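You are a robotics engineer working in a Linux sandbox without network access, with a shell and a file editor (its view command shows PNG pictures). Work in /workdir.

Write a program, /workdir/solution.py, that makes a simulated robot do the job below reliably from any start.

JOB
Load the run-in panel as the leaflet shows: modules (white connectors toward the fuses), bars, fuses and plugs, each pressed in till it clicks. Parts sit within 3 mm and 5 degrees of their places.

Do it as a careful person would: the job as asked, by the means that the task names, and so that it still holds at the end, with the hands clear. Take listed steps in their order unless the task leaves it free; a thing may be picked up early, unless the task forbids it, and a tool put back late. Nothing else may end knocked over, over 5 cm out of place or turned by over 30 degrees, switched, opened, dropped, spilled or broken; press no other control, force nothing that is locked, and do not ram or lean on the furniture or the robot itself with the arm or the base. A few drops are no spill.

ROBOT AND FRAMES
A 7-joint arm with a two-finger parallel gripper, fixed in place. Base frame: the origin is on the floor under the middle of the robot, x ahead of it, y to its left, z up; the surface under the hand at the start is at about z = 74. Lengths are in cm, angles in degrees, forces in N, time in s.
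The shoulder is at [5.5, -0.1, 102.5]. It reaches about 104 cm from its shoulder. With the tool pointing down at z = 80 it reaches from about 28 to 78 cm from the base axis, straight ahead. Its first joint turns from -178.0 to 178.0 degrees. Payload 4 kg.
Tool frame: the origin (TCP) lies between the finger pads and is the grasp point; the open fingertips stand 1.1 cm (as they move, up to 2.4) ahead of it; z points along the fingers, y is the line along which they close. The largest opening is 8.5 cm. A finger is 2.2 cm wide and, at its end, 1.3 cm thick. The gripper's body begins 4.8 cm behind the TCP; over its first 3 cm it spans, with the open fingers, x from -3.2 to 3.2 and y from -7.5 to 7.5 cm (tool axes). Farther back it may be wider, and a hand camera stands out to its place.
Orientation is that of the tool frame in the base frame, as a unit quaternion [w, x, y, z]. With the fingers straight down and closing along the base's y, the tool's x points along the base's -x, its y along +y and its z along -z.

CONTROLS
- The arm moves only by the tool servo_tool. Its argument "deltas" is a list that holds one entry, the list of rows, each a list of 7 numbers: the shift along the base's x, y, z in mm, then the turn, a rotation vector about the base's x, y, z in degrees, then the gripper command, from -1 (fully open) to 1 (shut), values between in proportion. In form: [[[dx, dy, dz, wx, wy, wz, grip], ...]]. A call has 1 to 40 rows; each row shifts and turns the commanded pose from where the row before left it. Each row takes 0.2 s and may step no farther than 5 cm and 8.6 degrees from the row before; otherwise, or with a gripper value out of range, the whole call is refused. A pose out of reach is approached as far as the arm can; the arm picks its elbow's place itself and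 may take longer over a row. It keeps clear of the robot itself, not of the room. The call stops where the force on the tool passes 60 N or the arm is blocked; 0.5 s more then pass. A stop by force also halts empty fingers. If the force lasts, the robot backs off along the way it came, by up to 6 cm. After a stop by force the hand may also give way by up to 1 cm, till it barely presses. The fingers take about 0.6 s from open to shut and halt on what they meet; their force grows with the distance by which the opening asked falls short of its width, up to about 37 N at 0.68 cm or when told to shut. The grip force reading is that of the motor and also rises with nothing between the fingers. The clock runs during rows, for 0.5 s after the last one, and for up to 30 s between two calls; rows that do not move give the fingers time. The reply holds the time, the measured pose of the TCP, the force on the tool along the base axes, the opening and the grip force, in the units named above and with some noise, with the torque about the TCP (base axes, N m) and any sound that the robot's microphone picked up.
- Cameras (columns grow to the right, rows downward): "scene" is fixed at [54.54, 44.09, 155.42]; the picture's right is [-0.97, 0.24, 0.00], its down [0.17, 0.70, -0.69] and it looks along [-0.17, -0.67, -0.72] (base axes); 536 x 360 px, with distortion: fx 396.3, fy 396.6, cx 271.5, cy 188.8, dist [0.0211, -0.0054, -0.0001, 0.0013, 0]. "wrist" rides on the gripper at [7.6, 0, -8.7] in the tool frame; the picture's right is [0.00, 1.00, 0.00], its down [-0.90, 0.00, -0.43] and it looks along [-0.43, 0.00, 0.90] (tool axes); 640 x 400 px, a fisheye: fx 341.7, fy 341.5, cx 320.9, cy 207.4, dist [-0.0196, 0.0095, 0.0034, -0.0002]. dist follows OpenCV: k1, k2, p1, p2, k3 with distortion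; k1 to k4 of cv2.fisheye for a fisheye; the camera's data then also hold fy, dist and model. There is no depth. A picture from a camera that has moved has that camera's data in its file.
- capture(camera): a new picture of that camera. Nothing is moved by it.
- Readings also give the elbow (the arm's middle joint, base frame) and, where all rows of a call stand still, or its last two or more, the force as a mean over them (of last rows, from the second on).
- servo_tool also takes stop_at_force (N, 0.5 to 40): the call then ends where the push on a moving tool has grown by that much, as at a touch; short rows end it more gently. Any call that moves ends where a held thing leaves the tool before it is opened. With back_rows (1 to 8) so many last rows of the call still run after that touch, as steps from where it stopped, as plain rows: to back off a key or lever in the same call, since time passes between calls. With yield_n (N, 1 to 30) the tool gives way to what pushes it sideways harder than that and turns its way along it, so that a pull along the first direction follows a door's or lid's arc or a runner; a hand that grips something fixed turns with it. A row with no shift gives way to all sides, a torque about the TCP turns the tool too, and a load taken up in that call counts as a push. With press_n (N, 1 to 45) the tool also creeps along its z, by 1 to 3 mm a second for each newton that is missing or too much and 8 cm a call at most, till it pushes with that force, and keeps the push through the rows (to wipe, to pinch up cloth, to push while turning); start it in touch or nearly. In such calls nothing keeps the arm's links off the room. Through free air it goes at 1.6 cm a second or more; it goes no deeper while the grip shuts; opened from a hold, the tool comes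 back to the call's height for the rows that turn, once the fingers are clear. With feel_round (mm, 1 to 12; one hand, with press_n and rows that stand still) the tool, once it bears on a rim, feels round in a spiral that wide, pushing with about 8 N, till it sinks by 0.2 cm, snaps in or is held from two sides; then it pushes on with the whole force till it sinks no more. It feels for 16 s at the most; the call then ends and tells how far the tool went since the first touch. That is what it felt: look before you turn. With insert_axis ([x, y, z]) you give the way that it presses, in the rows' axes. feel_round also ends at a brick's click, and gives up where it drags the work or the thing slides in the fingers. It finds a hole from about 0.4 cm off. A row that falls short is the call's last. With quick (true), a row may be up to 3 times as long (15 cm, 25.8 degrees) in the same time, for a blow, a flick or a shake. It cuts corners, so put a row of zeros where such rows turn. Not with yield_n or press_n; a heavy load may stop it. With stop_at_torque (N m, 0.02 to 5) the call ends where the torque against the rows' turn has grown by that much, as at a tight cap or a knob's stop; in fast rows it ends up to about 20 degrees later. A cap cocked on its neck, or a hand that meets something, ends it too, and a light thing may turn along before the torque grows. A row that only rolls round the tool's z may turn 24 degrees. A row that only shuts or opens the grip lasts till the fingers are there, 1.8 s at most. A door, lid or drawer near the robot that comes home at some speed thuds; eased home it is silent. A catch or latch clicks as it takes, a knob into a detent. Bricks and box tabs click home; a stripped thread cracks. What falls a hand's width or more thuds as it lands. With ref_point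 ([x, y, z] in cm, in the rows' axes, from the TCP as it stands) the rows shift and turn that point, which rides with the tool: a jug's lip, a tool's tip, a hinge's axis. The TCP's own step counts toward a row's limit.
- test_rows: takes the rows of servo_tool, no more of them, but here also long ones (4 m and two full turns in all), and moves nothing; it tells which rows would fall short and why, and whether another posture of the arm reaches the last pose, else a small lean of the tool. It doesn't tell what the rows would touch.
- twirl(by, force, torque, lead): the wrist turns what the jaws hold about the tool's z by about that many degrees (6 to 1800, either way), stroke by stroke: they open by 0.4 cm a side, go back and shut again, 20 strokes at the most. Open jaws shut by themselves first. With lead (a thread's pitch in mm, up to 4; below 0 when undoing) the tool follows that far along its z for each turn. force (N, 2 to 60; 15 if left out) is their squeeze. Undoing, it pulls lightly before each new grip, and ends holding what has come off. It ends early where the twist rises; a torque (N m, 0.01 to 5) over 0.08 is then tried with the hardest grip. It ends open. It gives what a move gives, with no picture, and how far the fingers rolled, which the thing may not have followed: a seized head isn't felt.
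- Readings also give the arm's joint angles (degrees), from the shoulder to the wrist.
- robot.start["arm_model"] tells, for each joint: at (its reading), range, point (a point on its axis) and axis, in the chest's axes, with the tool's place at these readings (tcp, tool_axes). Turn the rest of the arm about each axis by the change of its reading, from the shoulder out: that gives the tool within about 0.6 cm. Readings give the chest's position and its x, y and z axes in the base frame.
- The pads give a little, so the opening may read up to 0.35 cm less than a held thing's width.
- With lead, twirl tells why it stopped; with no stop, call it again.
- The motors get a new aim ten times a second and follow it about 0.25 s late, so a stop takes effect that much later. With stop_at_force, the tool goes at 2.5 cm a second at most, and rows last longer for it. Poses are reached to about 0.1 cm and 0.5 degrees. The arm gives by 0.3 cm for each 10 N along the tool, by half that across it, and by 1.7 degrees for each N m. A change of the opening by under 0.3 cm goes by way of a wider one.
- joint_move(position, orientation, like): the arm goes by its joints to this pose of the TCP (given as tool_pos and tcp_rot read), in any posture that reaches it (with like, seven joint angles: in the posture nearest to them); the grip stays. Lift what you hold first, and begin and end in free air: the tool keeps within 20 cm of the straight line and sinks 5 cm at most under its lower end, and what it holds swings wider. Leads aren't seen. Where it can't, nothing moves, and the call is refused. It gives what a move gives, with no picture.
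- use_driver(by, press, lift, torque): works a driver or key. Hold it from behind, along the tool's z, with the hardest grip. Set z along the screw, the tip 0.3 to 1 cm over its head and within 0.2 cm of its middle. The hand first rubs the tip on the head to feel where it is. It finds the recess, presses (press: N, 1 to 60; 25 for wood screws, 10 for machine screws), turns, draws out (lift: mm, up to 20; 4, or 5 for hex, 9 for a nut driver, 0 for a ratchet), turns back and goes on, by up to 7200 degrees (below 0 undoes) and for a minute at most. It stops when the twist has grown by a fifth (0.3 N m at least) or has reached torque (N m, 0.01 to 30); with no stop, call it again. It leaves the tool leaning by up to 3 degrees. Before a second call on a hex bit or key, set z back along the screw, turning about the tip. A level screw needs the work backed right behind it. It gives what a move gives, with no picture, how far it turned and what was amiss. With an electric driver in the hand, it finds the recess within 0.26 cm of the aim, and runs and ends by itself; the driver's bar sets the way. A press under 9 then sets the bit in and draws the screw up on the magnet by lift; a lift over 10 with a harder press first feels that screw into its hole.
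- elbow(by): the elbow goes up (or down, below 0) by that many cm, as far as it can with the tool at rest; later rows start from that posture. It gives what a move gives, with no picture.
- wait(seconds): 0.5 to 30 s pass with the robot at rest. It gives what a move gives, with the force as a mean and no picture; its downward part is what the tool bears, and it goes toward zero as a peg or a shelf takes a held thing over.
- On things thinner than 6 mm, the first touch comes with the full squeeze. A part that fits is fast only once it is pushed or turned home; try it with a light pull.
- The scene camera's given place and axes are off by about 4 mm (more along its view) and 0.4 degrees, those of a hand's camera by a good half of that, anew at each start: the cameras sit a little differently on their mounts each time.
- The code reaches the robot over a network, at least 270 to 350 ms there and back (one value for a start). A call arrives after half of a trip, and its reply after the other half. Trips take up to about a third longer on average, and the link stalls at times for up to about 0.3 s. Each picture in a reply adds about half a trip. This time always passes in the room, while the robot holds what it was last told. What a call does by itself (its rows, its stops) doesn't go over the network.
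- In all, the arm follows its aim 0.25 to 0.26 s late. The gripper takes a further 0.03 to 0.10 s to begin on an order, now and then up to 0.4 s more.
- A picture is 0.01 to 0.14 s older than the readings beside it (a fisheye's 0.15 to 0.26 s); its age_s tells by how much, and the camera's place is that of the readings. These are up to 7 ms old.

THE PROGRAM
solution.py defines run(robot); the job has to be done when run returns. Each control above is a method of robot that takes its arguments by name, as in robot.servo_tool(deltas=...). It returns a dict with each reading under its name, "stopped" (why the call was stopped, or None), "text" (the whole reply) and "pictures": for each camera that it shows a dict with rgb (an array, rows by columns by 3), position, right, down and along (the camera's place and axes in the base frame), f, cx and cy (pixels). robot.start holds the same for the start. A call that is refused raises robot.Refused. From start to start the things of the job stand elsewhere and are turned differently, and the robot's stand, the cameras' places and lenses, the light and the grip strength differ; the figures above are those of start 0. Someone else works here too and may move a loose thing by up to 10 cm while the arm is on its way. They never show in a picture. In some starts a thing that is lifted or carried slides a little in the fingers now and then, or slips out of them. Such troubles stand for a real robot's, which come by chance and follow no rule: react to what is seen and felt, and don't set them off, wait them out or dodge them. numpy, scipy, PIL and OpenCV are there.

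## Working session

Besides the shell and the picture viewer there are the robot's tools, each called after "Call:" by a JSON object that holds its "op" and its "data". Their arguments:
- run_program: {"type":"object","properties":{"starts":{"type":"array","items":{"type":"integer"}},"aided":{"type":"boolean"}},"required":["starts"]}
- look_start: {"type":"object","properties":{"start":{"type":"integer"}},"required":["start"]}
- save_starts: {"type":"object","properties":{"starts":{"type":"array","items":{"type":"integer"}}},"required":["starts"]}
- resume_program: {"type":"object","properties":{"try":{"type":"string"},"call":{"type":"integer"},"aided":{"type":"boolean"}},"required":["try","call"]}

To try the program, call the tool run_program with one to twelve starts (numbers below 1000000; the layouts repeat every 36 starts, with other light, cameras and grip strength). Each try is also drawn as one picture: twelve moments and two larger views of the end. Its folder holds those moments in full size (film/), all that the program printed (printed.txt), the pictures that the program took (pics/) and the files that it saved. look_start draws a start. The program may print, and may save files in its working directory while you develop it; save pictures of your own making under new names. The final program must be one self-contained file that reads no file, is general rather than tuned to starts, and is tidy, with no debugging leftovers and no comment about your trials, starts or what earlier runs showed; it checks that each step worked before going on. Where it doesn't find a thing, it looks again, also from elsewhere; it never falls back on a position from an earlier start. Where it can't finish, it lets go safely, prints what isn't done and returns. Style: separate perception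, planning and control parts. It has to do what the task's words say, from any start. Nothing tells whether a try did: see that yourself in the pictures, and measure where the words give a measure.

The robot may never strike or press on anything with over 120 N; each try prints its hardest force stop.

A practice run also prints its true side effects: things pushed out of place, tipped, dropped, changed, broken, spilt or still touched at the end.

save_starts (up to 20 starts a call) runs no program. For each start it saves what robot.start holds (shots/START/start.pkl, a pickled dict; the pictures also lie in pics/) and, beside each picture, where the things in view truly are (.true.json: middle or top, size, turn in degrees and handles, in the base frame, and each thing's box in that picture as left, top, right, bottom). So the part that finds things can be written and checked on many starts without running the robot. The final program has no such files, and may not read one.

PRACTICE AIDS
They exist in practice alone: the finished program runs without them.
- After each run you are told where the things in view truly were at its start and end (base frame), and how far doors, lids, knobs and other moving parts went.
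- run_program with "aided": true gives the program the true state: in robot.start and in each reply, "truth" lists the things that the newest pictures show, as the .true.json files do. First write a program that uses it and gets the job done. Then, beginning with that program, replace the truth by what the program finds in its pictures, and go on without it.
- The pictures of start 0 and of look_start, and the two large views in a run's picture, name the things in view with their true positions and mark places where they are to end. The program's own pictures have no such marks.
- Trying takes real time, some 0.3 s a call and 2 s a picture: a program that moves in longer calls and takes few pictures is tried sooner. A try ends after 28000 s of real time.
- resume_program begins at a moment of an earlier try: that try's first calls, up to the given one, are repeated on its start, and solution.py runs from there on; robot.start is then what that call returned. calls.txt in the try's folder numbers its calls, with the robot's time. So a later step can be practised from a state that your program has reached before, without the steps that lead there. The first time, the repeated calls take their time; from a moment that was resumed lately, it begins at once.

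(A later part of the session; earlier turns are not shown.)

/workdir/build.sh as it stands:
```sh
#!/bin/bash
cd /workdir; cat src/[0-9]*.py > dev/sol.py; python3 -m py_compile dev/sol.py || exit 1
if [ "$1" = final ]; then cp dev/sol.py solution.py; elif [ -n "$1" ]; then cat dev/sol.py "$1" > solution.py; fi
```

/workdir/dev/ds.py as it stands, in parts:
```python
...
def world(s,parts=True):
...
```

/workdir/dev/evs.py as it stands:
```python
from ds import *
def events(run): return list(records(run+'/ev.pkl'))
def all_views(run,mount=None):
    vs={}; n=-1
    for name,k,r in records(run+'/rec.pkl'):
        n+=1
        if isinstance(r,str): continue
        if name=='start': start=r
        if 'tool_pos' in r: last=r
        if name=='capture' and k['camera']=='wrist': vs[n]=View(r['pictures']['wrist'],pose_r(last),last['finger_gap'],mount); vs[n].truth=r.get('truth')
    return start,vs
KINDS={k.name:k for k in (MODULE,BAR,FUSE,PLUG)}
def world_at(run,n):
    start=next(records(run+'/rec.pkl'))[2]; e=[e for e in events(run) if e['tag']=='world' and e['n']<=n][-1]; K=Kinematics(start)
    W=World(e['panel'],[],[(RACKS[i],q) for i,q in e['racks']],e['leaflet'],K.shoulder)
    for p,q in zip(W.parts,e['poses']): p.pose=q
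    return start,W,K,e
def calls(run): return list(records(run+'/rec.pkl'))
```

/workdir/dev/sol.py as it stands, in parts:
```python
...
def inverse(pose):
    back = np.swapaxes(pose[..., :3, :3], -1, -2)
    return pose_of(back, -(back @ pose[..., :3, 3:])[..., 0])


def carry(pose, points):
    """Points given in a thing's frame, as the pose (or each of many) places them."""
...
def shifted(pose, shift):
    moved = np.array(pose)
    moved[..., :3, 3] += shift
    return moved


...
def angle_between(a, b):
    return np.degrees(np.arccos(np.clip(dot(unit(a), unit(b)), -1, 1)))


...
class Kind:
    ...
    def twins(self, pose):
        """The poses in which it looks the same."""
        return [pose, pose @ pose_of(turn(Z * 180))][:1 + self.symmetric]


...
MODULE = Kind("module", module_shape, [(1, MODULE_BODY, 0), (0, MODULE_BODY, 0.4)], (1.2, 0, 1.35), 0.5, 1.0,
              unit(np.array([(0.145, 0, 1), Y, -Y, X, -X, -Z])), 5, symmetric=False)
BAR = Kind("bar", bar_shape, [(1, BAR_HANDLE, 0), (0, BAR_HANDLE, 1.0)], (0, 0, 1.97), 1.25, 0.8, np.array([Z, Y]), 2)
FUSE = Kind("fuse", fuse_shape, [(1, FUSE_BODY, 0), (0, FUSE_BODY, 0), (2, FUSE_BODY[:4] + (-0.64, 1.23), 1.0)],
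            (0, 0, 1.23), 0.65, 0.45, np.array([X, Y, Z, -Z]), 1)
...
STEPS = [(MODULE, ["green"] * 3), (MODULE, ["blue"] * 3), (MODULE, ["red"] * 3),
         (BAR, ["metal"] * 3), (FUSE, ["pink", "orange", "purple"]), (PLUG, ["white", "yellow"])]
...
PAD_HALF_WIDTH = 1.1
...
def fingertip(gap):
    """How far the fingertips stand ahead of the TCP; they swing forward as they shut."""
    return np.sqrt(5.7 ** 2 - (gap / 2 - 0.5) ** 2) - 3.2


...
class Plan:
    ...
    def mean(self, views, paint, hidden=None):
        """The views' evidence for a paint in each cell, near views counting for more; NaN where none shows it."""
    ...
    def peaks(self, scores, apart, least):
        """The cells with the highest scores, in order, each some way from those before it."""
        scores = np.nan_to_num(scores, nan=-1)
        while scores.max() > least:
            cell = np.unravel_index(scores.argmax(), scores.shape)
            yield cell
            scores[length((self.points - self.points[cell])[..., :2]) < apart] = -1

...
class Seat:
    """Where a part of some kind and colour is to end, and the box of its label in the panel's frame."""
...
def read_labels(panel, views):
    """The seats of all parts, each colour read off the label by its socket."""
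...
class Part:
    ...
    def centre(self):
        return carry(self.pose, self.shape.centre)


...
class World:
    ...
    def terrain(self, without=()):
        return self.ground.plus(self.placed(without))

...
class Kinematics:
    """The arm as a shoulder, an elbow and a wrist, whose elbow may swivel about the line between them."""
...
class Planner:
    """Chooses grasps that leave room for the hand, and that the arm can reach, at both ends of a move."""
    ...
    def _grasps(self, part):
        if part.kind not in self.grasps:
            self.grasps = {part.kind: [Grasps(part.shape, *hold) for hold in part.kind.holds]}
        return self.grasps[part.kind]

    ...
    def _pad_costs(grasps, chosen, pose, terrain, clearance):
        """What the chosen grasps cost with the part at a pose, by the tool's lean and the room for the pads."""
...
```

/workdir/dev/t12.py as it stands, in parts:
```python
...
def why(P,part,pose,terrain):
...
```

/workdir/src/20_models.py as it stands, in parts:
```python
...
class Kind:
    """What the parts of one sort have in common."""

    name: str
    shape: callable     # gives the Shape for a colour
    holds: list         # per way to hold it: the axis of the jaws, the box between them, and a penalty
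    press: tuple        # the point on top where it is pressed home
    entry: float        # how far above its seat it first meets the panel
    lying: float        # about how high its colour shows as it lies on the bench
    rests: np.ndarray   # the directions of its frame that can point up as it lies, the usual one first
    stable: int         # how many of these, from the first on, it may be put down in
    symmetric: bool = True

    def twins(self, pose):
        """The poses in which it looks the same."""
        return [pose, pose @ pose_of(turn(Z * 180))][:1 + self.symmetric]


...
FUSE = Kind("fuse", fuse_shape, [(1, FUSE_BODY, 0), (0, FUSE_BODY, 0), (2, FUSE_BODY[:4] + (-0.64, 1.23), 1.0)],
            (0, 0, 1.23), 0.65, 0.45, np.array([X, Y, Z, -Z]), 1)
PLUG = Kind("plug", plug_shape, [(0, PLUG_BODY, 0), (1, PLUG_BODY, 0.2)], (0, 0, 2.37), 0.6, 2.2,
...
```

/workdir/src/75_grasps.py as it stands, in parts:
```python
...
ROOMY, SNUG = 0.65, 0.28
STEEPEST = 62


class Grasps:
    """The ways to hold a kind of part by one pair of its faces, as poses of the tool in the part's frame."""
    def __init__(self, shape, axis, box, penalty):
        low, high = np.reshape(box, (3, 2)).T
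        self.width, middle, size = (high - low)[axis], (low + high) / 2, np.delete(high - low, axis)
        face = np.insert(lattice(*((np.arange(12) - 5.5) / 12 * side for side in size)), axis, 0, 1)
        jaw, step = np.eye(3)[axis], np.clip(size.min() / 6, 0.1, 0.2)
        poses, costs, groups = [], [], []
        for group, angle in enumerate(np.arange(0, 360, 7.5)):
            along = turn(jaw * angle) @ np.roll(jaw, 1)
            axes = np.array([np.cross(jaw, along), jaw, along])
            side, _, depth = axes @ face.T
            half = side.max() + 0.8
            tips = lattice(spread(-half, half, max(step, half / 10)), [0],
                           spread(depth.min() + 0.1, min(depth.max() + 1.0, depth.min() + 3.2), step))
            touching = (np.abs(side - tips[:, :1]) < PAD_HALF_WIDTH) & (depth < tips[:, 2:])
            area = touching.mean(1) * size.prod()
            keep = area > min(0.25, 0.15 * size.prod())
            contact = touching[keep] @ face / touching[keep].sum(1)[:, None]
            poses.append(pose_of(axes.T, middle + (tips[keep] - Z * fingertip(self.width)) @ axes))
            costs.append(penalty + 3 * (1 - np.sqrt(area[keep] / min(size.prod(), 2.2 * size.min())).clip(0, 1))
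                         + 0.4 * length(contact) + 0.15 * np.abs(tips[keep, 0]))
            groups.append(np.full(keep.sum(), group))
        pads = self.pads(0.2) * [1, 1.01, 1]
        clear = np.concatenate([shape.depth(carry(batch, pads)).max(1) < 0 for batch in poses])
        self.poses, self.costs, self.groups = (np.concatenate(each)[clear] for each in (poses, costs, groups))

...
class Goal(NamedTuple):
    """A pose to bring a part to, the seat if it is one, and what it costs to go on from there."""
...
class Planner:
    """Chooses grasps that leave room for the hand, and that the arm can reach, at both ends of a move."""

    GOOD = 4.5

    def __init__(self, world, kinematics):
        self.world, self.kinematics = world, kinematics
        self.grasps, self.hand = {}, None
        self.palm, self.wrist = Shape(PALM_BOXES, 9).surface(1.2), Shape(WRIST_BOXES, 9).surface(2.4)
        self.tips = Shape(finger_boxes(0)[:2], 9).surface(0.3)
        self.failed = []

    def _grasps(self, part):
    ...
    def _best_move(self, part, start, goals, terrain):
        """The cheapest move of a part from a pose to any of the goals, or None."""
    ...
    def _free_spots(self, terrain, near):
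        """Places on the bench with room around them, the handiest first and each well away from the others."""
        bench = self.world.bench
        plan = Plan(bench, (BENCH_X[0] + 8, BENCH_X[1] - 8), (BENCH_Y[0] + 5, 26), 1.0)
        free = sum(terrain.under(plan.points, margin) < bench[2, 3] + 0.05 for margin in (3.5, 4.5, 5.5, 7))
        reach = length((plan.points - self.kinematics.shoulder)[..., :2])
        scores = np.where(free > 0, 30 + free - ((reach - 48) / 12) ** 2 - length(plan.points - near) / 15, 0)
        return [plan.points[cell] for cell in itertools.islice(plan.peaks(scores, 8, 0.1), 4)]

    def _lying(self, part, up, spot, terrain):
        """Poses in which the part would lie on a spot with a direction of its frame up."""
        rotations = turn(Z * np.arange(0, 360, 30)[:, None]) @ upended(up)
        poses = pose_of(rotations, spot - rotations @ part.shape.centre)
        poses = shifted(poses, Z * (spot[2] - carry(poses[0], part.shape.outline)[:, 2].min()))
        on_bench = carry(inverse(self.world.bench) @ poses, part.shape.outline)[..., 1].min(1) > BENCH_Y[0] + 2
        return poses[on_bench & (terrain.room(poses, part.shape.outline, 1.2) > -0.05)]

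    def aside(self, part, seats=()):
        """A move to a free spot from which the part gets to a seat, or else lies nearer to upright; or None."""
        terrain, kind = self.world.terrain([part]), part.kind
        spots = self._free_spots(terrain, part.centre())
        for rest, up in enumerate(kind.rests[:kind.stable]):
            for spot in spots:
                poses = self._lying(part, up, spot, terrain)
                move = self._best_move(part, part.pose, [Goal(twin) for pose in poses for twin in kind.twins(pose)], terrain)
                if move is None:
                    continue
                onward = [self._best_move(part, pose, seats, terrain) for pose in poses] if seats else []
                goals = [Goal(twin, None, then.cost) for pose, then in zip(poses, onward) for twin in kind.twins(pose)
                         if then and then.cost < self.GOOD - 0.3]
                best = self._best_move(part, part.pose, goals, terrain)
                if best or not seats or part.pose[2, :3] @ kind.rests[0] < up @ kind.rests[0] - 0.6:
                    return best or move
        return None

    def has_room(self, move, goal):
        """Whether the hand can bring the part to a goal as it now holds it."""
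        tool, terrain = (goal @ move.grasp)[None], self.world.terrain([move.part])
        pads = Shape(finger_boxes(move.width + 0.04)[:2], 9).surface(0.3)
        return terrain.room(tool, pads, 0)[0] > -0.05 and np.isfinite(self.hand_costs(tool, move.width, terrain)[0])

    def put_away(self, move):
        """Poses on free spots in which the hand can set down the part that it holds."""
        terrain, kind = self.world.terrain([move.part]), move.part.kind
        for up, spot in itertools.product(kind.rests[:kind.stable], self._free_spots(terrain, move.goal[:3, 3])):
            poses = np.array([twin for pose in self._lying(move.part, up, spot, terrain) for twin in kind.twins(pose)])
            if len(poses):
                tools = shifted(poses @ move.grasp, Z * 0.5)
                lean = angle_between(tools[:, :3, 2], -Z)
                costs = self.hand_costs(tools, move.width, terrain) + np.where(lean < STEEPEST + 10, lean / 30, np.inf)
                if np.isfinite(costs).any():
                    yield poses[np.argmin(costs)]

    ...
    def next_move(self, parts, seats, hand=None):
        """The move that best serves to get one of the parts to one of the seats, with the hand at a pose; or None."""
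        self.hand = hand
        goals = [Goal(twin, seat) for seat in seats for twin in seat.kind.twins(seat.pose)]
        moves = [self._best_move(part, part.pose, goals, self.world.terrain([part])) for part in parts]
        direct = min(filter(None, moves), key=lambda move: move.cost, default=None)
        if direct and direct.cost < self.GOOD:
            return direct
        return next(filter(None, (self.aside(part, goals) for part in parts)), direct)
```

```bash
cd /workdir && cat dev/t12.py; cat > dev/t28.py <<'E'
from evs import *
from t12 import why
run='runs/012_start27'; n=int(sys.argv[1]) if len(sys.argv)>1 else 9999
st,W,K,e=world_at(run,n); P=Planner(W,K); I=inverse(W.panel)
print('shoulder',carry(I,K.shoulder))
for p in W.parts:
    if p.pose is not None and p.pose[2,3]<76 and (p.kind is not MODULE): print(p.name,carry(I,p.centre()).round(1),(I@p.pose)[:3,:3].round(2).tolist())
bar=[p for p in W.parts if p.kind is BAR and abs(p.pose[2,2])<.5][0]
print(why(P,bar,bar.pose,W.terrain([bar])))
T=W.terrain(); H=T.heights[300:1500,350:1100]-74
im=cv2.applyColorMap(np.uint8(np.clip(H/4,0,1)*255),cv2.COLORMAP_TURBO)[...,::-1]
cv2.imwrite('v/a.png',np.ascontiguousarray(im.transpose(1,0,2)[::-1,:,::-1]))
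E
OMP_NUM_THREADS=1 python3 dev/t28.py
```

```text
from ds import *
import sol
def why(P,part,pose,terrain):
    o=''
    for g in P._grasps(part):
        c,sp=P._pad_costs(g,slice(None),pose,terrain,0.02 if part.kind is FUSE else .12); k=np.nonzero(np.isfinite(c))[0]
        o+=f'\n     w{g.width:.1f} n={len(g.poses)} pads ok {len(k)}'
        if not len(k): continue
        order=k[np.argsort((c+g.costs)[k])]; order=order[np.unique(g.groups[order],return_index=True)[1]]
        for sgn in (0,180):
            T=pose@g.poses[order]@pose_of(turn(Z*sgn)); ik=np.isfinite(P.kinematics.solve(above(T),T)[1]); h=P.hand_costs(T,g.width+.56,terrain)
            o+='\n       '+' '.join(f"{angle_between(t[:3,2],-Z):.0f}:"+('IK' if not i else 'x' if not np.isfinite(x) else f'{x+y:.1f}') for t,i,x,y in zip(T,ik,h,(c+g.costs)[order]))
    return o
if __name__=='__main__':
  ims=[]
  for a in sys.argv[1:]:
    s,name=a.split(':'); s=int(s)
    st,W,vs,tr=world(s); seats=read_labels(W.panel,vs); P=Planner(W,Kinematics(st))
    for p in W.parts:
        if p.colour==name: break
        p.pose=None
    for p in W.parts:
        if p.colour==name:
            T=W.terrain([p]); goals=[Goal(t,x) for x in seats if x.colour==name for t in x.kind.twins(x.pose)]
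            m=P._best_move(p,p.pose,goals,T)
            if m is None or m.cost>P.GOOD:
                print(a,'at',carry(inverse(W.panel),p.centre()).round(1),'r',length((p.centre()-P.kinematics.shoulder)[:2]).round(0),'up',p.pose[2,:3].round(2),why(P,p,p.pose,T))
                ims+=[label(draw(v,[(p.shape,p.pose)],size=14,n=300),f'{s} {p.name}') for v in sharpest(vs,p.centre(),1)]
  tile(ims,6,'v/a.png')
shoulder [  0.823 -32.991  27.224]
bar [ 15.8 -12.7  -0.7] [[1.0, -0.0, 0.08], [0.08, -0.0, -1.0], [0.0, 1.0, -0.0]]
pink fuse [24.7  3.8 -1.2] [[-0.0, -1.0, -0.01], [-0.0, 0.01, -1.0], [1.0, -0.0, -0.0]]
orange fuse [34.5  7.5 -1.2] [[-0.0, -0.28, 0.96], [-0.0, 0.96, 0.28], [-1.0, -0.0, -0.0]]
purple fuse [29.2 -0.2 -1.1] [[-0.0, 0.91, -0.42], [0.0, 0.42, 0.91], [1.0, 0.0, -0.0]]
white plug [ 29.6 -16.8   0.1] [[-0.66, 0.75, 0.0], [-0.75, -0.66, 0.0], [0.0, 0.0, 1.0]]
yellow plug [45.9 14.5  0.1] [[0.28, 0.96, 0.0], [-0.96, 0.28, -0.0], [-0.0, -0.0, 1.0]]

     w1.2 n=2365 pads ok 0
     w4.0 n=3387 pads ok 206
       60:x 52:x 45:x 37:x 30:x 22:1.9 15:1.9 7:2.2 0:IK 8:IK 15:IK 23:IK 30:IK 38:IK 45:IK 53:IK 60:IK
       60:x 52:x 45:x 37:2.7 30:1.9 22:1.9 15:1.9 7:2.2 0:IK 8:IK 15:IK 23:IK 30:IK 38:IK 45:IK 53:IK 60:IK
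```

View /workdir/v/a.png

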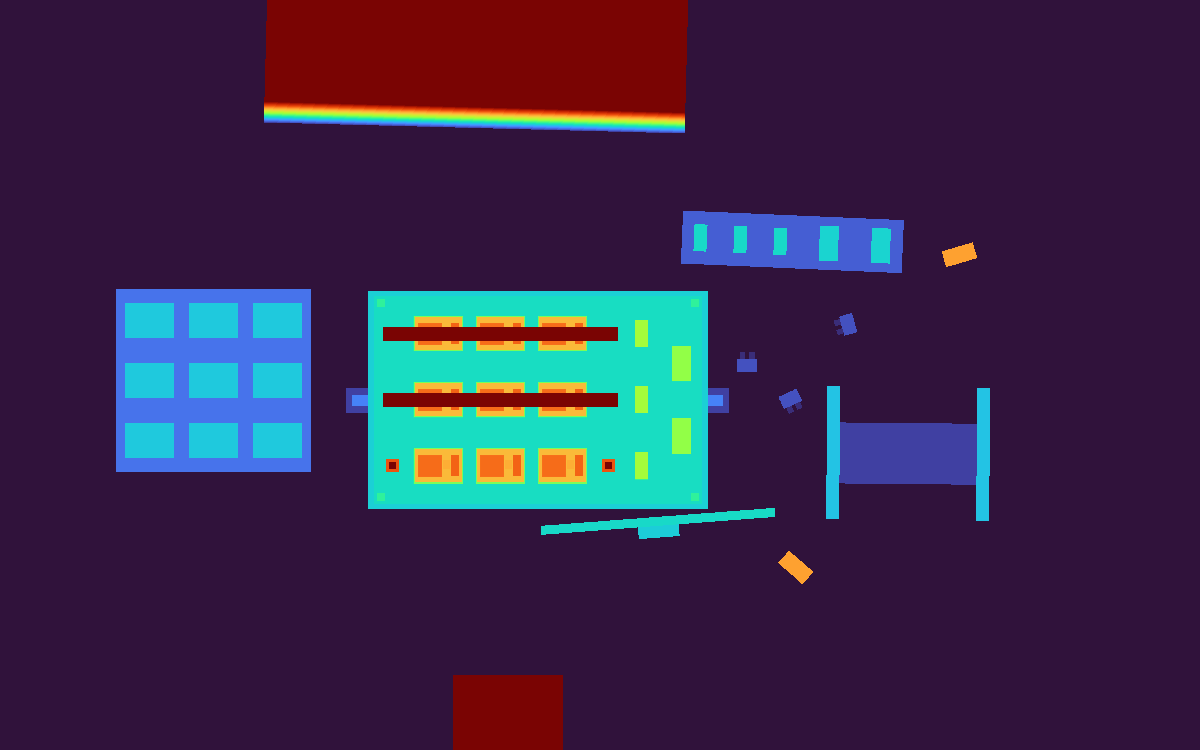

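```bash
cd /workdir && python3 - <<'E'
p='src/75_grasps.py'; s=open(p).read()
s=s.replace('''            touching = (np.abs(side - tips[:, :1]) < PAD_HALF_WIDTH) & (depth < tips[:, 2:])
            area = touching.mean(1) * size.prod()
            keep = area > min(0.25, 0.15 * size.prod())''','''            # Only what the pads cover even if the hand falls a little short counts.
            touching = (np.abs(side - tips[:, :1]) < PAD_HALF_WIDTH - 0.05) & (depth < tips[:, 2:] - 0.1)
            area = touching.mean(1) * size.prod()
            keep = area > min(0.25, 0.12 * size.prod())''')
s=s.replace("costs.append(penalty + 3 * (1 - np.sqrt(","costs.append(penalty + 5 * (1 - np.sqrt(")
s=s.replace('''    GOOD = 4.5
''','''    # What it costs to set a part down and take it anew, and the cost of a move below which that isn't worth it.
    REGRASP, GOOD = 1.0, 2.8
''')
i=s.index("    def aside(self"); j=s.index("    def has_room(")
s=s[:i]+'''    def aside(self, part, seats, limit):
        """A move to a free spot from which the part gets to a seat, for less than a limit; or None.

        Where there is no limit, a move that only brings the part nearer to upright will do.
        """
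        terrain, kind = self.world.terrain([part]), part.kind
        spots, best = self._free_spots(terrain, part.centre()), None
        for up in kind.rests[:kind.stable]:
            righting = None
            for spot in spots:
                poses = self._lying(part, up, spot, terrain)
                move = self._best_move(part, part.pose, [Goal(twin) for pose in poses for twin in kind.twins(pose)], terrain)
                if move is None or move.cost + self.REGRASP > limit:
                    continue
                if part.pose[2, :3] @ kind.rests[0] < up @ kind.rests[0] - 0.6:
                    righting = righting or move
                onward = [self._best_move(part, pose, seats, terrain) for pose in poses]
                goals = [Goal(twin, None, then.cost + self.REGRASP) for pose, then in zip(poses, onward) if then
                         for twin in kind.twins(pose)]
                move = self._best_move(part, part.pose, goals, terrain)
                if move and move.cost < limit:
                    if best and move.cost > limit - 0.5:
                        return move
                    best, limit = move, move.cost
                elif best:
                    return best
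            if best or righting and not np.isfinite(limit):
                return best or righting
        return None

'''+s[j:]
s=s.replace('''        return next(filter(None, (self.aside(part, goals) for part in parts)), direct)''','''        return next(filter(None, (self.aside(part, goals, direct.cost if direct else np.inf) for part in parts)), direct)''')
open(p,'w').write(s)
E
./build.sh; cat >> dev/t28.py <<'E'
seats=[Seat(BAR,'metal',s) for s in e['seats']]; t=time.time()
for k in range(3):
    m=P.next_move([bar],seats); 
    if not m: print('none'); break
    print(m.cost,m.width,m.seat is not None,carry(I,m.goal[:3,3]),m.goal[2,:3].round(2),[angle_between((q@m.grasp)[:3,2],-Z) for q in (m.part.pose,m.goal)],time.time()-t); bar.pose=m.goal
    if m.seat: break
E
OMP_NUM_THREADS=1 python3 dev/t28.py | tail -4; (OMP_NUM_THREADS=1 python3 dev/t11.py 0 1 2 3 4 5 6 7 8 9 10 11 12 > v/o1.txt & OMP_NUM_THREADS=1 python3 dev/t11.py 13 14 15 16 17 18 19 20 21 22 23 24 25 > v/o2.txt; wait); cat v/o1.txt v/o2.txt
```

```text
     w4.0 n=3271 pads ok 186
       60:x 52:x 45:x 37:x 30:x 22:2.6 15:2.5 7:2.7 0:IK 8:IK 15:IK 23:IK 30:IK 38:IK 45:IK 53:IK 60:IK
       60:x 52:x 45:x 37:3.5 30:2.5 22:2.6 15:2.6 7:2.7 0:IK 8:IK 15:IK 23:IK 30:IK 38:IK 45:IK 53:IK 60:IK
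none
Still running in the background as job /tmp/bash_jobs.1000/78976125af5b (pid 5486).
```

```bash
cd /workdir && cat v/o1.txt v/o2.txt; cat >> dev/t28.py <<'E'
bar=[p for p in W.parts if p.kind is BAR and abs(p.pose[2,2])<.5][0]; T=W.terrain([bar])
for sp in P._free_spots(T,bar.centre()):
    poses=P._lying(bar,Y,sp,T); m=P._best_move(bar,bar.pose,[Goal(t) for q in poses for t in BAR.twins(q)],T)
    print(carry(I,sp),len(poses),m and m.cost,[ (lambda x:x and round(x.cost,1))(P._best_move(bar,q,[Goal(t,s) for s in seats for t in BAR.twins(s.pose)],T)) for q in poses])
print(why(P,bar,seats[0].pose,T))
E
OMP_NUM_THREADS=1 python3 dev/t28.py | tail -12
```

```text
0: bl:6.0/w4.6/11,8 me:2.1/w4.0/23,22 pi*:7.8/w1.9/0,0 pi:5.0/w1.9/52,38 or*:7.8/w1.9/0,0 or:5.0/w1.9/52,38 pu*:7.8/w1.9/0,0 pu:5.0/w1.9/52,38 69s
1: gr*:5.8/w4.6/17,17 bl:2.3/w3.2/7,15 re*:6.3/w4.6/13,17 re*:4.6/w4.6/8,8 pi:NONE or:4.7/w1.9/52,37 pu*:7.3/w1.9/0,0 pu:4.3/w1.9/52,37 47s
2: bl*:2.7/w3.2/8,14 bl:NONE re:2.0/w3.2/8,0 me:3.2/w4.0/38,38 pi:4.8/w1.9/60,30 or:5.4/w1.9/53,38 pu:5.6/w1.9/53,38 69s
3: re:2.3/w3.2/1,7 pi*:7.1/w1.9/0,0 pi:4.3/w1.9/52,37 or:4.9/w1.9/53,37 pu:5.5/w1.9/45,45 59s
4: gr:2.1/w3.2/7,15 gr:NONE re:4.2/w3.2/4,15 me:4.6/w4.0/60,30 pi*:8.9/w1.9/10,23 pi:4.3/w1.9/52,37 or:5.0/w1.9/53,37 pu*:7.1/w1.9/0,0 pu:4.3/w1.9/52,37 78s
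5: gr:2.2/w3.2/1,8 gr:2.9/w4.6/8,0 gr:NONE pi*:11.0/w1.9/22,23 pi:5.3/w1.9/52,38 or*:11.3/w1.9/0,0 or:5.0/w1.9/52,38 pu*:7.8/w1.9/0,0 pu:5.0/w1.9/52,38 82s
6: gr:3.4/w3.2/16,22 re:NONE pi*:7.3/w1.9/0,0 pi:4.3/w1.9/52,37 or:5.1/w1.9/53,37 pu*:7.7/w1.9/0,0 pu:4.3/w1.9/52,37 77s
7: gr:2.2/w3.2/23,15 gr*:5.0/w3.2/44,44 bl*:5.0/w4.6/27,8 re:NONE pi:4.3/w1.9/53,37 or:NONE pu*:7.2/w1.9/0,0 pu:4.4/w1.9/52,37 wh:NONE 66s
13: re:3.1/w3.2/14,23 pi*:8.8/w1.9/0,0 pi:5.0/w1.9/52,38 or*:10.1/w1.9/22,23 or:5.0/w1.9/52,38 pu*:7.8/w1.9/0,0 pu:5.0/w1.9/52,38 81s
14: gr:2.1/w3.2/7,15 gr*:5.8/w4.6/17,17 re:2.3/w3.2/21,7 pi:NONE or:5.9/w1.9/53,38 pu*:8.8/w1.9/0,0 pu:5.0/w1.9/52,38 wh:4.6/w3.1/54,53 ye*:5.3/w3.1/0,0 ye:3.0/w3.1/30,60 80s
15: re*:5.0/w3.2/44,44 pi*:7.8/w1.9/0,0 pi:5.0/w1.9/52,38 or*:7.8/w1.9/0,0 or:5.0/w1.9/52,38 pu:5.0/w1.9/52,38 71s
16: bl:NONE pi*:10.1/w1.9/22,23 pi:5.0/w1.9/52,38 or*:9.0/w1.9/0,0 or:5.0/w1.9/52,38 pu*:7.8/w1.9/0,0 pu:5.0/w1.9/52,38 81s
17: gr*:5.6/w4.6/16,11 bl:2.2/w3.2/1,8 re:3.4/w3.2/11,30 pi:NONE or:2.7/w1.9/54,23 pu:5.4/w1.9/52,38 59s
18: gr*:5.7/w4.6/26,8 bl*:4.6/w4.6/8,8 re*:4.9/w4.6/8,8 pi*:9.2/w1.9/11,8 pi:4.3/w1.9/52,38 or:3.6/w1.9/32,8 pu*:9.7/w1.9/15,15 pu:4.3/w1.9/52,38 69s
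19: gr:4.9/w4.6/16,8 bl*:2.7/w3.2/14,14 re*:4.7/w4.6/24,8 pi*:8.8/w1.9/0,0 pi:5.0/w1.9/52,38 or:5.0/w1.9/53,38 pu:5.9/w1.9/53,38 88s
none
[ 40.  -15.5  -1.4] 0 None []
[10.  18.5 -1.4] 1 2.606779276227707 [None]
[ 1.  18.5 -1.4] 4 2.624415203005438 [None, None, None, None]
[-8.  18.5 -1.4] 5 2.6067546460159496 [None, None, None, None, None]

     w1.2 n=2070 pads ok 973
       60:x 52:x 45:2.5 37:2.6 30:2.3 22:1.9 15:1.7 7:1.5 0:1.3 8:1.6 15:1.8 23:1.9 30:2.3 38:2.7 45:2.6 53:2.8 60:x
       60:x 52:2.8 45:2.5 37:2.6 30:2.3 22:1.9 15:1.7 7:1.5 0:1.3 8:1.6 15:1.8 23:1.9 30:2.3 38:2.7 45:2.5 53:x 60:x
     w4.0 n=3271 pads ok 886
       60:x 53:x 45:x 38:2.7 30:2.5 23:1.9 15:1.9 8:1.7 0:2.2 7:IK 15:IK 22:IK 30:IK 37:IK 45:IK 52:IK 60:IK
       60:x 53:3.4 45:2.9 38:2.7 30:2.5 23:2.0 15:1.9 8:1.8 0:2.2 7:IK 15:IK 22:IK 30:IK 37:IK 45:IK 52:IK 60:IK
```

```bash
cd /workdir && kill -- -$(cat /tmp/bash_jobs.1000/78976125af5b/pid) 2>/dev/null; cat > dev/t29.py <<'E'
from ds import *
st,W,vs,tr=world(int(sys.argv[1])); seats=read_labels(W.panel,vs); P=Planner(W,Kinematics(st)); I=inverse(W.panel)
for kind,cols in STEPS[:4]:
    for col in cols:
        p=[p for p in W.parts if p.kind is kind and p.colour==col and p.seat is None][0]; s=[x for x in seats if x.kind is kind and x.colour==col and not any(p.seat is x for p in W.parts)][0]; p.pose=s.pose; p.seat=s
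p=[p for p in W.parts if p.kind is FUSE][0]; T=W.terrain([p]); g=P._grasps(p)[0]
seat=[s for s in seats if s.colour==p.colour][0]
lying=P._lying(p,X,carry(W.bench,[30,-15,0]),T)[0]
c0,_=P._pad_costs(g,slice(None),lying,T,0.02)
for twin in FUSE.twins(seat.pose):
  c1,_=P._pad_costs(g,slice(None),twin,T,0.14); tot=c0+c1+g.costs
  for i in np.argsort(tot)[:8]:
    cs=carry(g.poses[i],[[-1.1,0,fingertip(g.width)],[1.1,0,fingertip(g.width)]])
    print(f'{tot[i]:.2f} own {g.costs[i]:.2f} pick {c0[i]:.2f} put {c1[i]:.2f} lean {angle_between((lying@g.poses[i])[:3,2],-Z):.0f}',cs[:,::2].round(2).tolist())
  print()
E
OMP_NUM_THREADS=1 python3 dev/t29.py 0
```

```text
4.11 own 2.99 pick 0.89 put 0.22 lean 60 [[1.68, -0.22], [-0.23, 0.88]]
4.25 own 3.14 pick 0.89 put 0.22 lean 60 [[1.74, -0.36], [-0.16, 0.74]]
4.55 own 3.44 pick 0.89 put 0.22 lean 60 [[1.73, -0.13], [-0.18, 0.97]]
4.58 own 3.47 pick 0.89 put 0.22 lean 60 [[1.79, -0.28], [-0.12, 0.82]]
4.96 own 3.23 pick 0.68 put 1.05 lean 52 [[1.56, -0.47], [-0.19, 0.87]]
5.28 own 3.47 pick 0.89 put 0.92 lean 60 [[1.8, -0.51], [-0.1, 0.59]]
inf own 3.30 pick inf put inf lean 83 [[-0.01, 0.72], [2.17, 1.01]]
inf own 3.07 pick inf put inf lean 83 [[-0.03, 0.82], [2.16, 1.1]]

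4.59 own 2.77 pick 0.89 put 0.92 lean 60 [[1.69, -0.44], [-0.21, 0.66]]
4.81 own 2.99 pick 0.89 put 0.92 lean 60 [[1.68, -0.22], [-0.23, 0.88]]
4.95 own 3.14 pick 0.89 put 0.92 lean 60 [[1.74, -0.36], [-0.16, 0.74]]
4.96 own 3.23 pick 0.68 put 1.05 lean 52 [[1.56, -0.47], [-0.19, 0.87]]
5.12 own 3.42 pick 0.50 put 1.20 lean 45 [[1.38, -0.52], [-0.18, 1.03]]
5.25 own 3.44 pick 0.89 put 0.92 lean 60 [[1.73, -0.13], [-0.18, 0.97]]
5.28 own 3.47 pick 0.89 put 0.92 lean 60 [[1.8, -0.51], [-0.1, 0.59]]
5.28 own 3.47 pick 0.89 put 0.92 lean 60 [[1.79, -0.28], [-0.12, 0.82]]
```

```bash
cd /workdir && python3 - <<'E'
p='src/75_grasps.py'; s=open(p).read()
s=s.replace('''    # What it costs to set a part down and take it anew, and the cost of a move below which that isn't worth it.
    REGRASP, GOOD = 1.0, 2.8
''','''    # What it costs to set a part down and take it anew.
    REGRASP = 1.0
''')
s=s.replace("move.cost + self.REGRASP > limit:","move.cost + self.REGRASP + kind.cost > limit:")
s=s.replace("if direct and direct.cost < self.GOOD:","if direct and direct.cost < 2 * self.REGRASP + direct.part.kind.cost:")
open(p,'w').write(s)
p='src/20_models.py'; s=open(p).read()
s=s.replace('''    symmetric: bool = True
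''','''    cost: float = 0.7   # what the planner counts for an easy move to its seat
    symmetric: bool = True
''')
s=s.replace("np.array([X, Y, Z, -Z]), 1)","np.array([X, Y, Z, -Z]), 1, cost=4.4)")
open(p,'w').write(s)
E
./build.sh; sed -i 's/m.cost>P.GOOD/m.cost>6/' dev/t12.py; OMP_NUM_THREADS=1 python3 dev/t12.py 1:pink 2:blue 4:green 5:green 6:red 7:red 7:orange 7:white 14:pink 16:blue 17:pink 0:blue | grep " at "
```

```text
1:pink at [44.2 29.8 -1.2] r 82.0 up [ 1.  0. -0.] 
2:blue at [-43.6  22.4  -0.6] r 85.0 up [0.14 0.   0.99] 
7:orange at [21.5  1.8 -0.6] r 54.0 up [ 0.88  0.32 -0.34] 
7:white at [34.5  3.9 -0.6] r 61.0 up [ 1.  0. -0.] 
14:pink at [ 7.9 11.6 -0.6] r 56.0 up [ 0.78  0.01 -0.62] 
17:pink at [22.   1.4 -0.8] r 45.0 up [ 0.96  0.26 -0.09] 
```

View /workdir/v/a.png

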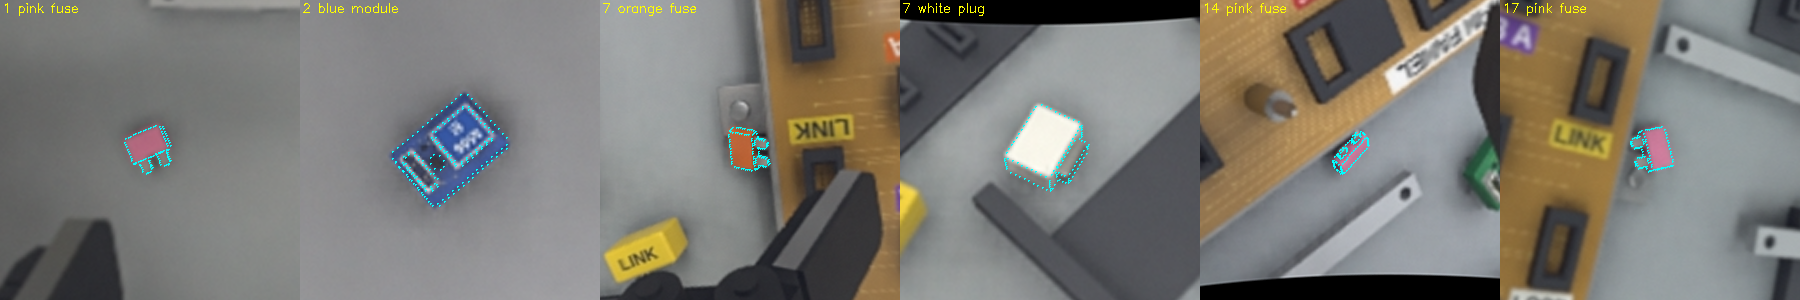

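```bash
cd /workdir && (WHY=1 OMP_NUM_THREADS=1 python3 dev/t11.py 1 2 4 > v/o1.txt & WHY=1 OMP_NUM_THREADS=1 python3 dev/t11.py 5 6 16 > v/o2.txt; wait); cat v/o1.txt v/o2.txt | cut -c1-200
```

```text
1: gr*:5.8/w4.6/17,17 bl:2.3/w3.2/7,15 re*:6.3/w4.6/13,17 re*:4.6/w4.6/8,8 pi:NONE
  at [44.2 29.8 -1.2] up [ 1.  0. -0.]
     w1.9 n=17704 pads ok 266
       60:IK 53:IK 45:IK 38:IK 30:IK 23:IK 15:IK 8:IK 0:IK 7:IK 15:IK 22:IK 30:x 37:x 45:x 52:x 60:x
       60:IK 53:IK 45:IK 38:IK 30:IK 23:IK 15:IK 8:IK 0:IK 7:IK 15:IK 22:IK 30:x 37:x 45:x 52:x 60:x
     w0.5 n=9804 pads ok 0
     w1.9 n=19536 pads ok 187
       60:IK 53:IK 45:IK 38:IK 30:IK 23:IK 15:IK 8:IK 0:IK 7:IK 15:IK 22:IK 30:IK 37:4.9 45:5.0 52:5.2 60:x
       60:IK 53:IK 45:IK 38:IK 30:IK 23:IK 15:IK 8:IK 0:IK 7:IK 15:IK 22:IK 30:IK 37:4.9 45:5.3 52:x 60:x
  seat [14.1 -6.6  0.8]
     w1.9 n=17704 pads ok 2155
       60:x 53:x 45:x 38:x 30:1.2 23:0.9 15:0.7 8:0.6 0:0.5 7:0.5 15:0.7 22:0.8 30:1.0 37:1.1 45:1.3 52:1.7 60:x
       60:x 53:x 45:x 38:1.1 30:1.0 23:0.9 15:0.7 8:0.6 0:0.5 7:0.5 15:0.7 22:0.8 30:1.0 37:1.1 45:x 52:x 60:x
     w0.5 n=9804 pads ok 811
       60:x 52:x 45:x 37:x 30:x 22:x 15:x 7:x 0:x 8:x 15:x 23:x 30:IK 38:IK 45:IK 53:IK 60:IK
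       60:x 52:x 45:x 37:x 30:x 22:x 15:x 7:x 0:x 8:x 15:x 23:x 30:IK 38:IK 45:IK 53:IK 60:IK
     w1.9 n=19536 pads ok 0
 or:4.7/w1.9/52,37 pu*:7.3/w1.9/0,0 pu:4.3/w1.9/52,37 41s
2: bl*:2.7/w3.2/8,14 bl:NONE
  at [-43.6  22.4  -0.6] up [0.14 0.   0.99]
     w3.2 n=14448 pads ok 1287
       61:IK 53:IK 46:IK 38:IK 31:IK 23:IK 16:IK 8:IK 1:IK 7:IK 14:IK 22:IK 29:IK 37:IK 44:IK 52:IK 59:IK
       61:IK 53:IK 46:IK 38:IK 31:IK 23:IK 16:IK 8:IK 1:IK 7:IK 14:IK 22:IK 29:IK 37:IK 44:IK 52:IK 59:IK
     w4.6 n=14928 pads ok 86
       60:x 24:IK 17:IK 11:IK 8:IK 11:IK 17:IK 24:IK 60:IK
       60:5.7 24:IK 17:IK 11:IK 8:IK 11:IK 17:IK 24:IK 60:IK
  seat [-6.2 -6.6  0.6]
     w3.2 n=14448 pads ok 488
       60:x 52:x 45:3.6 37:3.4 30:3.2 22:2.8 15:2.1 7:1.4 0:0.9 8:1.4 15:2.1 23:2.9 30:3.2 38:3.4 45:3.6 53:3.9 60:x
       60:3.8 52:3.5 45:3.6 37:3.4 30:3.2 22:2.8 15:2.1 7:1.4 0:0.9 8:1.4 15:2.1 23:2.9 30:3.2 38:3.5 45:x 53:x 60:x
     w4.6 n=14928 pads ok 25
       15:4.5 8:4.5 0:4.2 7:4.4 15:4.7 22:5.4 30:6.2
       15:4.6 8:4.5 0:4.3 7:4.4 15:4.7 22:5.4 30:6.2
 re:2.0/w3.2/8,0 me:3.2/w4.0/38,38 pi:4.8/w1.9/60,30 or:5.4/w1.9/53,38 pu:5.6/w1.9/53,38 32s
4: gr:2.1/w3.2/7,15 gr:NONE
  at [-29.5  28.8  -0.6] up [0.14 0.   0.99]
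     w3.2 n=14448 pads ok 1288
       61:IK 53:IK 46:IK 38:IK 31:IK 23:IK 16:IK 8:IK 1:IK 7:IK 14:IK 22:IK 29:IK 37:IK 44:IK 52:IK 59:IK
       61:IK 53:IK 46:IK 38:IK 31:IK 23:IK 16:IK 8:IK 1:IK 7:IK 14:IK 22:IK 29:IK 37:IK 44:IK 52:IK 59:IK
     w4.6 n=14928 pads ok 87
       60:x 24:4.6 17:IK 11:IK 8:IK 11:IK 17:IK 24:IK 60:IK
       60:5.7 24:4.6 17:IK 11:IK 8:IK 11:IK 17:IK 24:IK 60:IK
  seat [-0.   0.   0.5]
     w3.2 n=14448 pads ok 478
       60:x 53:x 45:x 38:3.5 30:3.2 23:2.8 15:2.1 8:1.4 0:0.9 7:1.4 15:2.1 22:2.8 30:3.2 37:3.4 45:3.9 52:x 60:x
       60:x 53:x 45:3.9 38:3.4 30:3.2 23:2.8 15:2.1 8:1.4 0:0.9 7:1.4 15:2.1 22:2.8 30:3.2 37:3.5 45:4.1 52:x 60:x
     w4.6 n=14928 pads ok 0
 re:4.2/w3.2/4,15 me:4.6/w4.0/60,30 pi*:8.9/w1.9/10,23 pi:4.3/w1.9/52,37 or:5.0/w1.9/53,37 pu*:7.1/w1.9/0,0 pu:4.3/w1.9/52,37 36s
5: gr:2.2/w3.2/1,8 gr:2.9/w4.6/8,0 gr:NONE
  at [-18.4   7.2  -0.2] up [0.1  0.38 0.92]
     w3.2 n=14448 pads ok 7
       23:x 22:x 24:x
       23:x 22:x 24:x
     w4.6 n=14928 pads ok 10
       60:IK 38:6.2 31:5.2 23:5.0 16:4.7 10:4.7 6:4.8
       60:IK 38:6.1 31:5.2 23:5.0 16:4.7 10:4.8 6:4.8
  seat [6.2 0.  0.5]
     w3.2 n=14448 pads ok 481
       60:x 52:x 45:x 37:3.4 30:3.2 22:2.8 15:2.1 7:1.4 0:0.9 8:1.4 15:2.2 23:2.9 30:3.3 38:3.5 45:3.7 53:3.6 60:x
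       60:4.5 52:3.5 45:3.6 37:3.4 30:3.2 22:2.8 15:2.1 7:1.4 0:0.9 8:1.4 15:2.2 23:2.9 30:3.3 38:3.5 45:4.1 53:x 60:x
     w4.6 n=14928 pads ok 0
 pi*:11.0/w1.9/22,23 pi:5.3/w1.9/52,38 or*:11.3/w1.9/0,0 or:5.0/w1.9/52,38 pu*:7.8/w1.9/0,0 pu:5.0/w1.9/52,38 47s
6: gr:3.4/w3.2/16,22 re:NONE
  at [ -4.2 -12.6  -0.3] up [-0.01 -0.39  0.92]
     w3.2 n=14448 pads ok 0
     w4.6 n=14928 pads ok 920
       61:IK 53:IK 46:IK 38:IK 31:IK 23:IK 16:IK 8:IK 1:1.5 7:1.0 14:1.1 22:1.2 29:1.5 37:1.8 44:x 52:x 59:x
       61:IK 53:IK 46:IK 38:IK 31:IK 23:IK 16:IK 8:IK 1:1.5 7:1.0 14:1.1 22:1.1 29:1.6 37:x 44:x 52:x 59:x
  seat [ 0.  -6.6  0.5]
     w3.2 n=14448 pads ok 478
       60:x 53:x 45:3.9 38:3.5 30:3.2 23:2.8 15:2.1 8:1.4 0:1.0 7:1.4 15:2.1 22:2.9 30:3.2 37:3.4 45:3.9 52:x 60:x
       60:x 53:x 45:3.9 38:3.4 30:3.2 23:2.8 15:2.1 8:1.4 0:1.0 7:1.4 15:2.1 22:2.9 30:3.2 37:3.5 45:4.1 52:x 60:x
     w4.6 n=14928 pads ok 0
 pi*:7.3/w1.9/0,0 pi:4.3/w1.9/52,37 or:5.1/w1.9/53,37 pu*:7.7/w1.9/0,0 pu:4.3/w1.9/52,37 40s
16: bl:NONE
  at [-10.9 -13.3  -0.2] up [ 0.04 -0.44  0.9 ]
     w3.2 n=14448 pads ok 0
     w4.6 n=14928 pads ok 245
       56:IK 49:IK 41:IK 34:IK 26:IK 19:IK 12:IK 4:4.0 4:3.3 11:2.9 19:3.4 26:3.7 34:x 41:x 49:x 56:x
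       56:IK 49:IK 41:IK 34:IK 26:IK 19:IK 12:IK 4:4.0 4:3.3 11:2.9 19:3.3 26:3.6 34:x 41:x 49:x 56:x
  seat [ 6.2 -6.6  0.5]
     w3.2 n=14448 pads ok 488
       60:x 52:x 45:x 37:3.5 30:3.2 22:3.0 15:2.4 7:1.9 0:1.6 8:2.2 15:2.9 23:3.5 30:3.7 38:3.7 45:3.7 53:3.6 60:x
       60:x 52:3.9 45:3.6 37:3.4 30:3.2 22:3.0 15:2.4 7:1.9 0:1.6 8:2.2 15:2.9 23:3.5 30:3.7 38:3.7 45:4.1 53:x 60:x
     w4.6 n=14928 pads ok 447
       60:x 53:x 45:x 38:x 30:x 23:x 15:x 8:x 0:x 7:IK 15:IK 22:IK 30:IK 37:IK 45:IK 52:IK 60:IK
       60:x 53:x 45:x 38:x 30:x 23:x 15:x 8:x 0:x 7:IK 15:IK 22:IK 30:IK 37:IK 45:IK 52:IK 60:IK
 pi*:10.1/w1.9/22,23 pi:5.0/w1.9/52,38 or*:9.0/w1.9/0,0 or:5.0/w1.9/52,38 pu*:7.8/w1.9/0,0 pu:5.0/w1.9/52,38 44s
```

```bash
cd /workdir && python3 - <<'E'
p='src/75_grasps.py'; s=open(p).read()
s=s.replace('''STEEPEST = 62
''','''STEEPEST = 62
# How far a part may drop as it is set aside, where the pads reach the bench before it does.
DROP = 0.6
''')
s=s.replace('''itertools.islice(plan.peaks(scores, 8, 0.1), 4)]''','''itertools.islice(plan.peaks(scores, 8, 0.1), 12)]''')
s=s.replace('''                move = self._best_move(part, part.pose, [Goal(twin) for pose in poses for twin in kind.twins(pose)], terrain)
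''','''                raised = [kind.twins(shifted(pose, Z * DROP)) for pose in poses]
                move = self._best_move(part, part.pose, [Goal(twin) for twins in raised for twin in twins], terrain)
''')
s=s.replace('''for pose, then in zip(poses, onward) if then
                         for twin in kind.twins(pose)]''','''for twins, then in zip(raised, onward) if then
                         for twin in twins]''')
s=s.replace('''                if move is None or move.cost + self.REGRASP + kind.cost > limit:
                    continue
''','''                if move is None or move.cost + self.REGRASP + kind.cost > limit:
                    tries -= 2 * (len(poses) > 3)
                    if tries < 0:
                        break
                    continue
''')
s=s.replace('''            righting = None
''','''            righting, tries = None, 6
''')
s=s.replace("tools = shifted(poses @ move.grasp, Z * 0.5)","tools = shifted(poses @ move.grasp, Z * DROP)")
open(p,'w').write(s)
E
./build.sh; OMP_NUM_THREADS=1 python3 dev/t28.py | sed -n '14,17p';  (WHY=1 OMP_NUM_THREADS=1 python3 dev/t11.py 1 2 4 7 14 > v/o1.txt & WHY=1 OMP_NUM_THREADS=1 python3 dev/t11.py 5 6 16 17 > v/o2.txt; wait); cat v/o1.txt v/o2.txt | cut -c1-200
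```

```text
3.926749366556466 4.0 True [ 0.  -6.6  2. ] [-0. -0.  1.] [np.float64(52.499999999997904), np.float64(37.50001604319969)] 6.270389080047607
1: gr*:5.8/w4.6/17,17 bl:2.3/w3.2/7,15 re*:5.5/w4.6/5,24 re*:4.6/w4.6/8,8 pi*:10.6/w1.9/37,38 pi:3.6/w1.9/52,37 or:4.7/w1.9/52,37 pu*:6.8/w1.9/0,0 pu:3.3/w1.9/60,30 42s
2: bl*:2.6/w3.2/8,14 bl*:8.6/w4.6/60,60 re:2.0/w3.2/8,0 me:3.2/w4.0/38,38 pi:4.8/w1.9/60,30 or:5.4/w1.9/53,38 pu:5.6/w1.9/53,38 36s
4: gr:2.1/w3.2/7,15 gr*:6.6/w4.6/24,24 re:4.2/w3.2/4,15 me:4.6/w4.0/60,30 pi*:7.2/w1.9/3,15 pi:3.4/w1.9/60,30 or:5.0/w1.9/53,37 pu*:6.5/w1.9/0,0 pu:3.5/w1.9/52,37 37s
7: gr:2.2/w3.2/23,15 gr*:5.1/w3.2/52,52 bl*:4.5/w4.6/12,17 re*:6.2/w4.6/24,24 pi:4.3/w1.9/53,37 or:NONE
  at [21.5  1.8 -0.6] up [ 0.88  0.32 -0.34]
     w1.9 n=17704 pads ok 0
     w0.5 n=9804 pads ok 0
     w1.9 n=19536 pads ok 0
  seat [14.1 -0.   0.8]
     w1.9 n=17704 pads ok 2155
       60:x 53:x 45:x 38:x 30:1.2 23:0.8 15:0.7 8:0.6 0:0.5 7:0.5 15:0.7 22:0.8 30:1.0 37:1.1 45:1.3 52:1.5 60:1.7
       60:x 53:x 45:x 38:1.1 30:1.0 23:0.8 15:0.7 8:0.6 0:0.5 7:0.5 15:0.7 22:0.8 30:1.0 37:1.1 45:1.3 52:1.8 60:x
     w0.5 n=9804 pads ok 811
       60:IK 52:IK 45:IK 37:x 30:x 22:x 15:x 7:x 0:x 8:x 15:x 23:x 30:x 38:x 45:x 53:IK 60:IK
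       60:IK 52:IK 45:IK 37:x 30:x 22:x 15:x 7:x 0:x 8:x 15:x 23:x 30:x 38:x 45:x 53:IK 60:IK
     w1.9 n=19536 pads ok 0
 pu*:6.6/w1.9/0,0 pu:3.3/w1.9/60,30 wh:NONE
  at [34.5  3.9 -0.6] up [ 1.  0. -0.]
     w1.5 n=12664 pads ok 0
     w3.1 n=11992 pads ok 0
  seat [18.1 -3.6  0.7]
     w1.5 n=12664 pads ok 2584
       60:IK 52:IK 45:IK 37:1.3 30:1.1 22:0.9 15:0.8 7:0.7 0:0.6 8:0.8 15:0.9 23:1.1 30:1.3 38:1.7 45:2.5 53:IK 60:IK
       60:IK 52:IK 45:IK 37:1.5 30:1.2 22:1.0 15:0.8 7:0.8 0:0.6 8:0.8 15:0.9 23:1.1 30:1.3 38:1.7 45:2.5 53:IK 60:IK
     w3.1 n=11992 pads ok 2322
       60:x 53:x 45:x 38:x 30:1.2 23:1.0 15:0.7 8:0.6 0:0.6 7:0.6 15:0.7 22:1.0 30:1.2 37:1.4 45:1.5 52:1.7 60:1.8
       60:x 53:x 45:1.6 38:1.4 30:1.2 23:1.0 15:0.7 8:0.6 0:0.6 7:0.6 15:0.7 22:1.0 30:1.2 37:1.4 45:1.5 52:x 60:x
 41s
14: gr:2.1/w3.2/7,15 gr*:5.8/w4.6/17,17 re:2.3/w3.2/21,7 pi*:8.3/w1.9/1,38 pi:4.0/w1.9/52,38 or:5.9/w1.9/53,38 pu*:8.2/w1.9/0,0 pu:4.0/w1.9/52,38 wh:4.6/w3.1/54,53 ye*:5.3/w3.1/0,0 ye:2.2/w3.1/30,60 6
5: gr:2.2/w3.2/1,8 gr:2.9/w4.6/8,0 gr*:6.9/w4.6/6,24 pi*:9.8/w1.9/30,30 pi:4.1/w1.9/60,30 or*:11.0/w1.9/0,0 or:3.7/w1.9/60,30 pu*:7.2/w1.9/0,0 pu:3.7/w1.9/60,30 50s
6: gr:3.4/w3.2/16,22 re*:4.4/w4.6/7,31 pi*:6.8/w1.9/0,0 pi:3.4/w1.9/60,30 or:5.1/w1.9/53,37 pu*:7.1/w1.9/0,0 pu:3.4/w1.9/60,30 37s
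16: bl*:6.2/w4.6/4,31 pi*:9.2/w1.9/22,23 pi:4.0/w1.9/52,38 or*:8.3/w1.9/15,15 or:4.0/w1.9/52,38 pu*:7.2/w1.9/0,0 pu:4.0/w1.9/52,38 38s
17: gr*:2.9/w4.6/16,11 bl:2.2/w3.2/1,8 re*:3.0/w3.2/11,38 pi:NONE
  at [22.   1.4 -0.8] up [ 0.96  0.26 -0.09]
     w1.9 n=17704 pads ok 0
     w0.5 n=9804 pads ok 0
     w1.9 n=19536 pads ok 0
  seat [14.1 -6.6  0.8]
     w1.9 n=17704 pads ok 2155
       60:x 52:x 45:x 37:x 30:1.4 22:1.0 15:0.9 7:0.6 0:0.5 8:0.6 15:0.7 23:0.8 30:1.0 38:1.1 45:1.3 53:1.5 60:1.7
       60:x 52:x 45:x 37:1.3 30:1.2 22:1.0 15:0.9 7:0.6 0:0.5 8:0.6 15:0.7 23:0.8 30:1.0 38:1.1 45:1.3 53:1.9 60:x
     w0.5 n=9804 pads ok 811
       60:x 53:x 45:x 38:x 30:x 23:x 15:x 8:x 0:x 7:x 15:x 22:IK 30:IK 37:IK 45:IK 52:IK 60:IK
       60:x 53:x 45:x 38:x 30:x 23:x 15:x 8:x 0:x 7:x 15:x 22:IK 30:IK 37:IK 45:IK 52:IK 60:IK
     w1.9 n=19536 pads ok 0
 or:2.7/w1.9/54,23 pu:5.4/w1.9/52,38 26sTraceback (most recent call last):
  File "/workdir/dev/t28.py", line 19, in <module>
    bar=[p for p in W.parts if p.kind is BAR and abs(p.pose[2,2])<.5][0]; T=W.terrain([bar])
        ~~~~~~~~~~~~~~~~~~~~~~~~~~~~~~~~~~~~~~~~~~~~~~~~~~~~~~~~~~~~~^^^
IndexError: list index out of range
```

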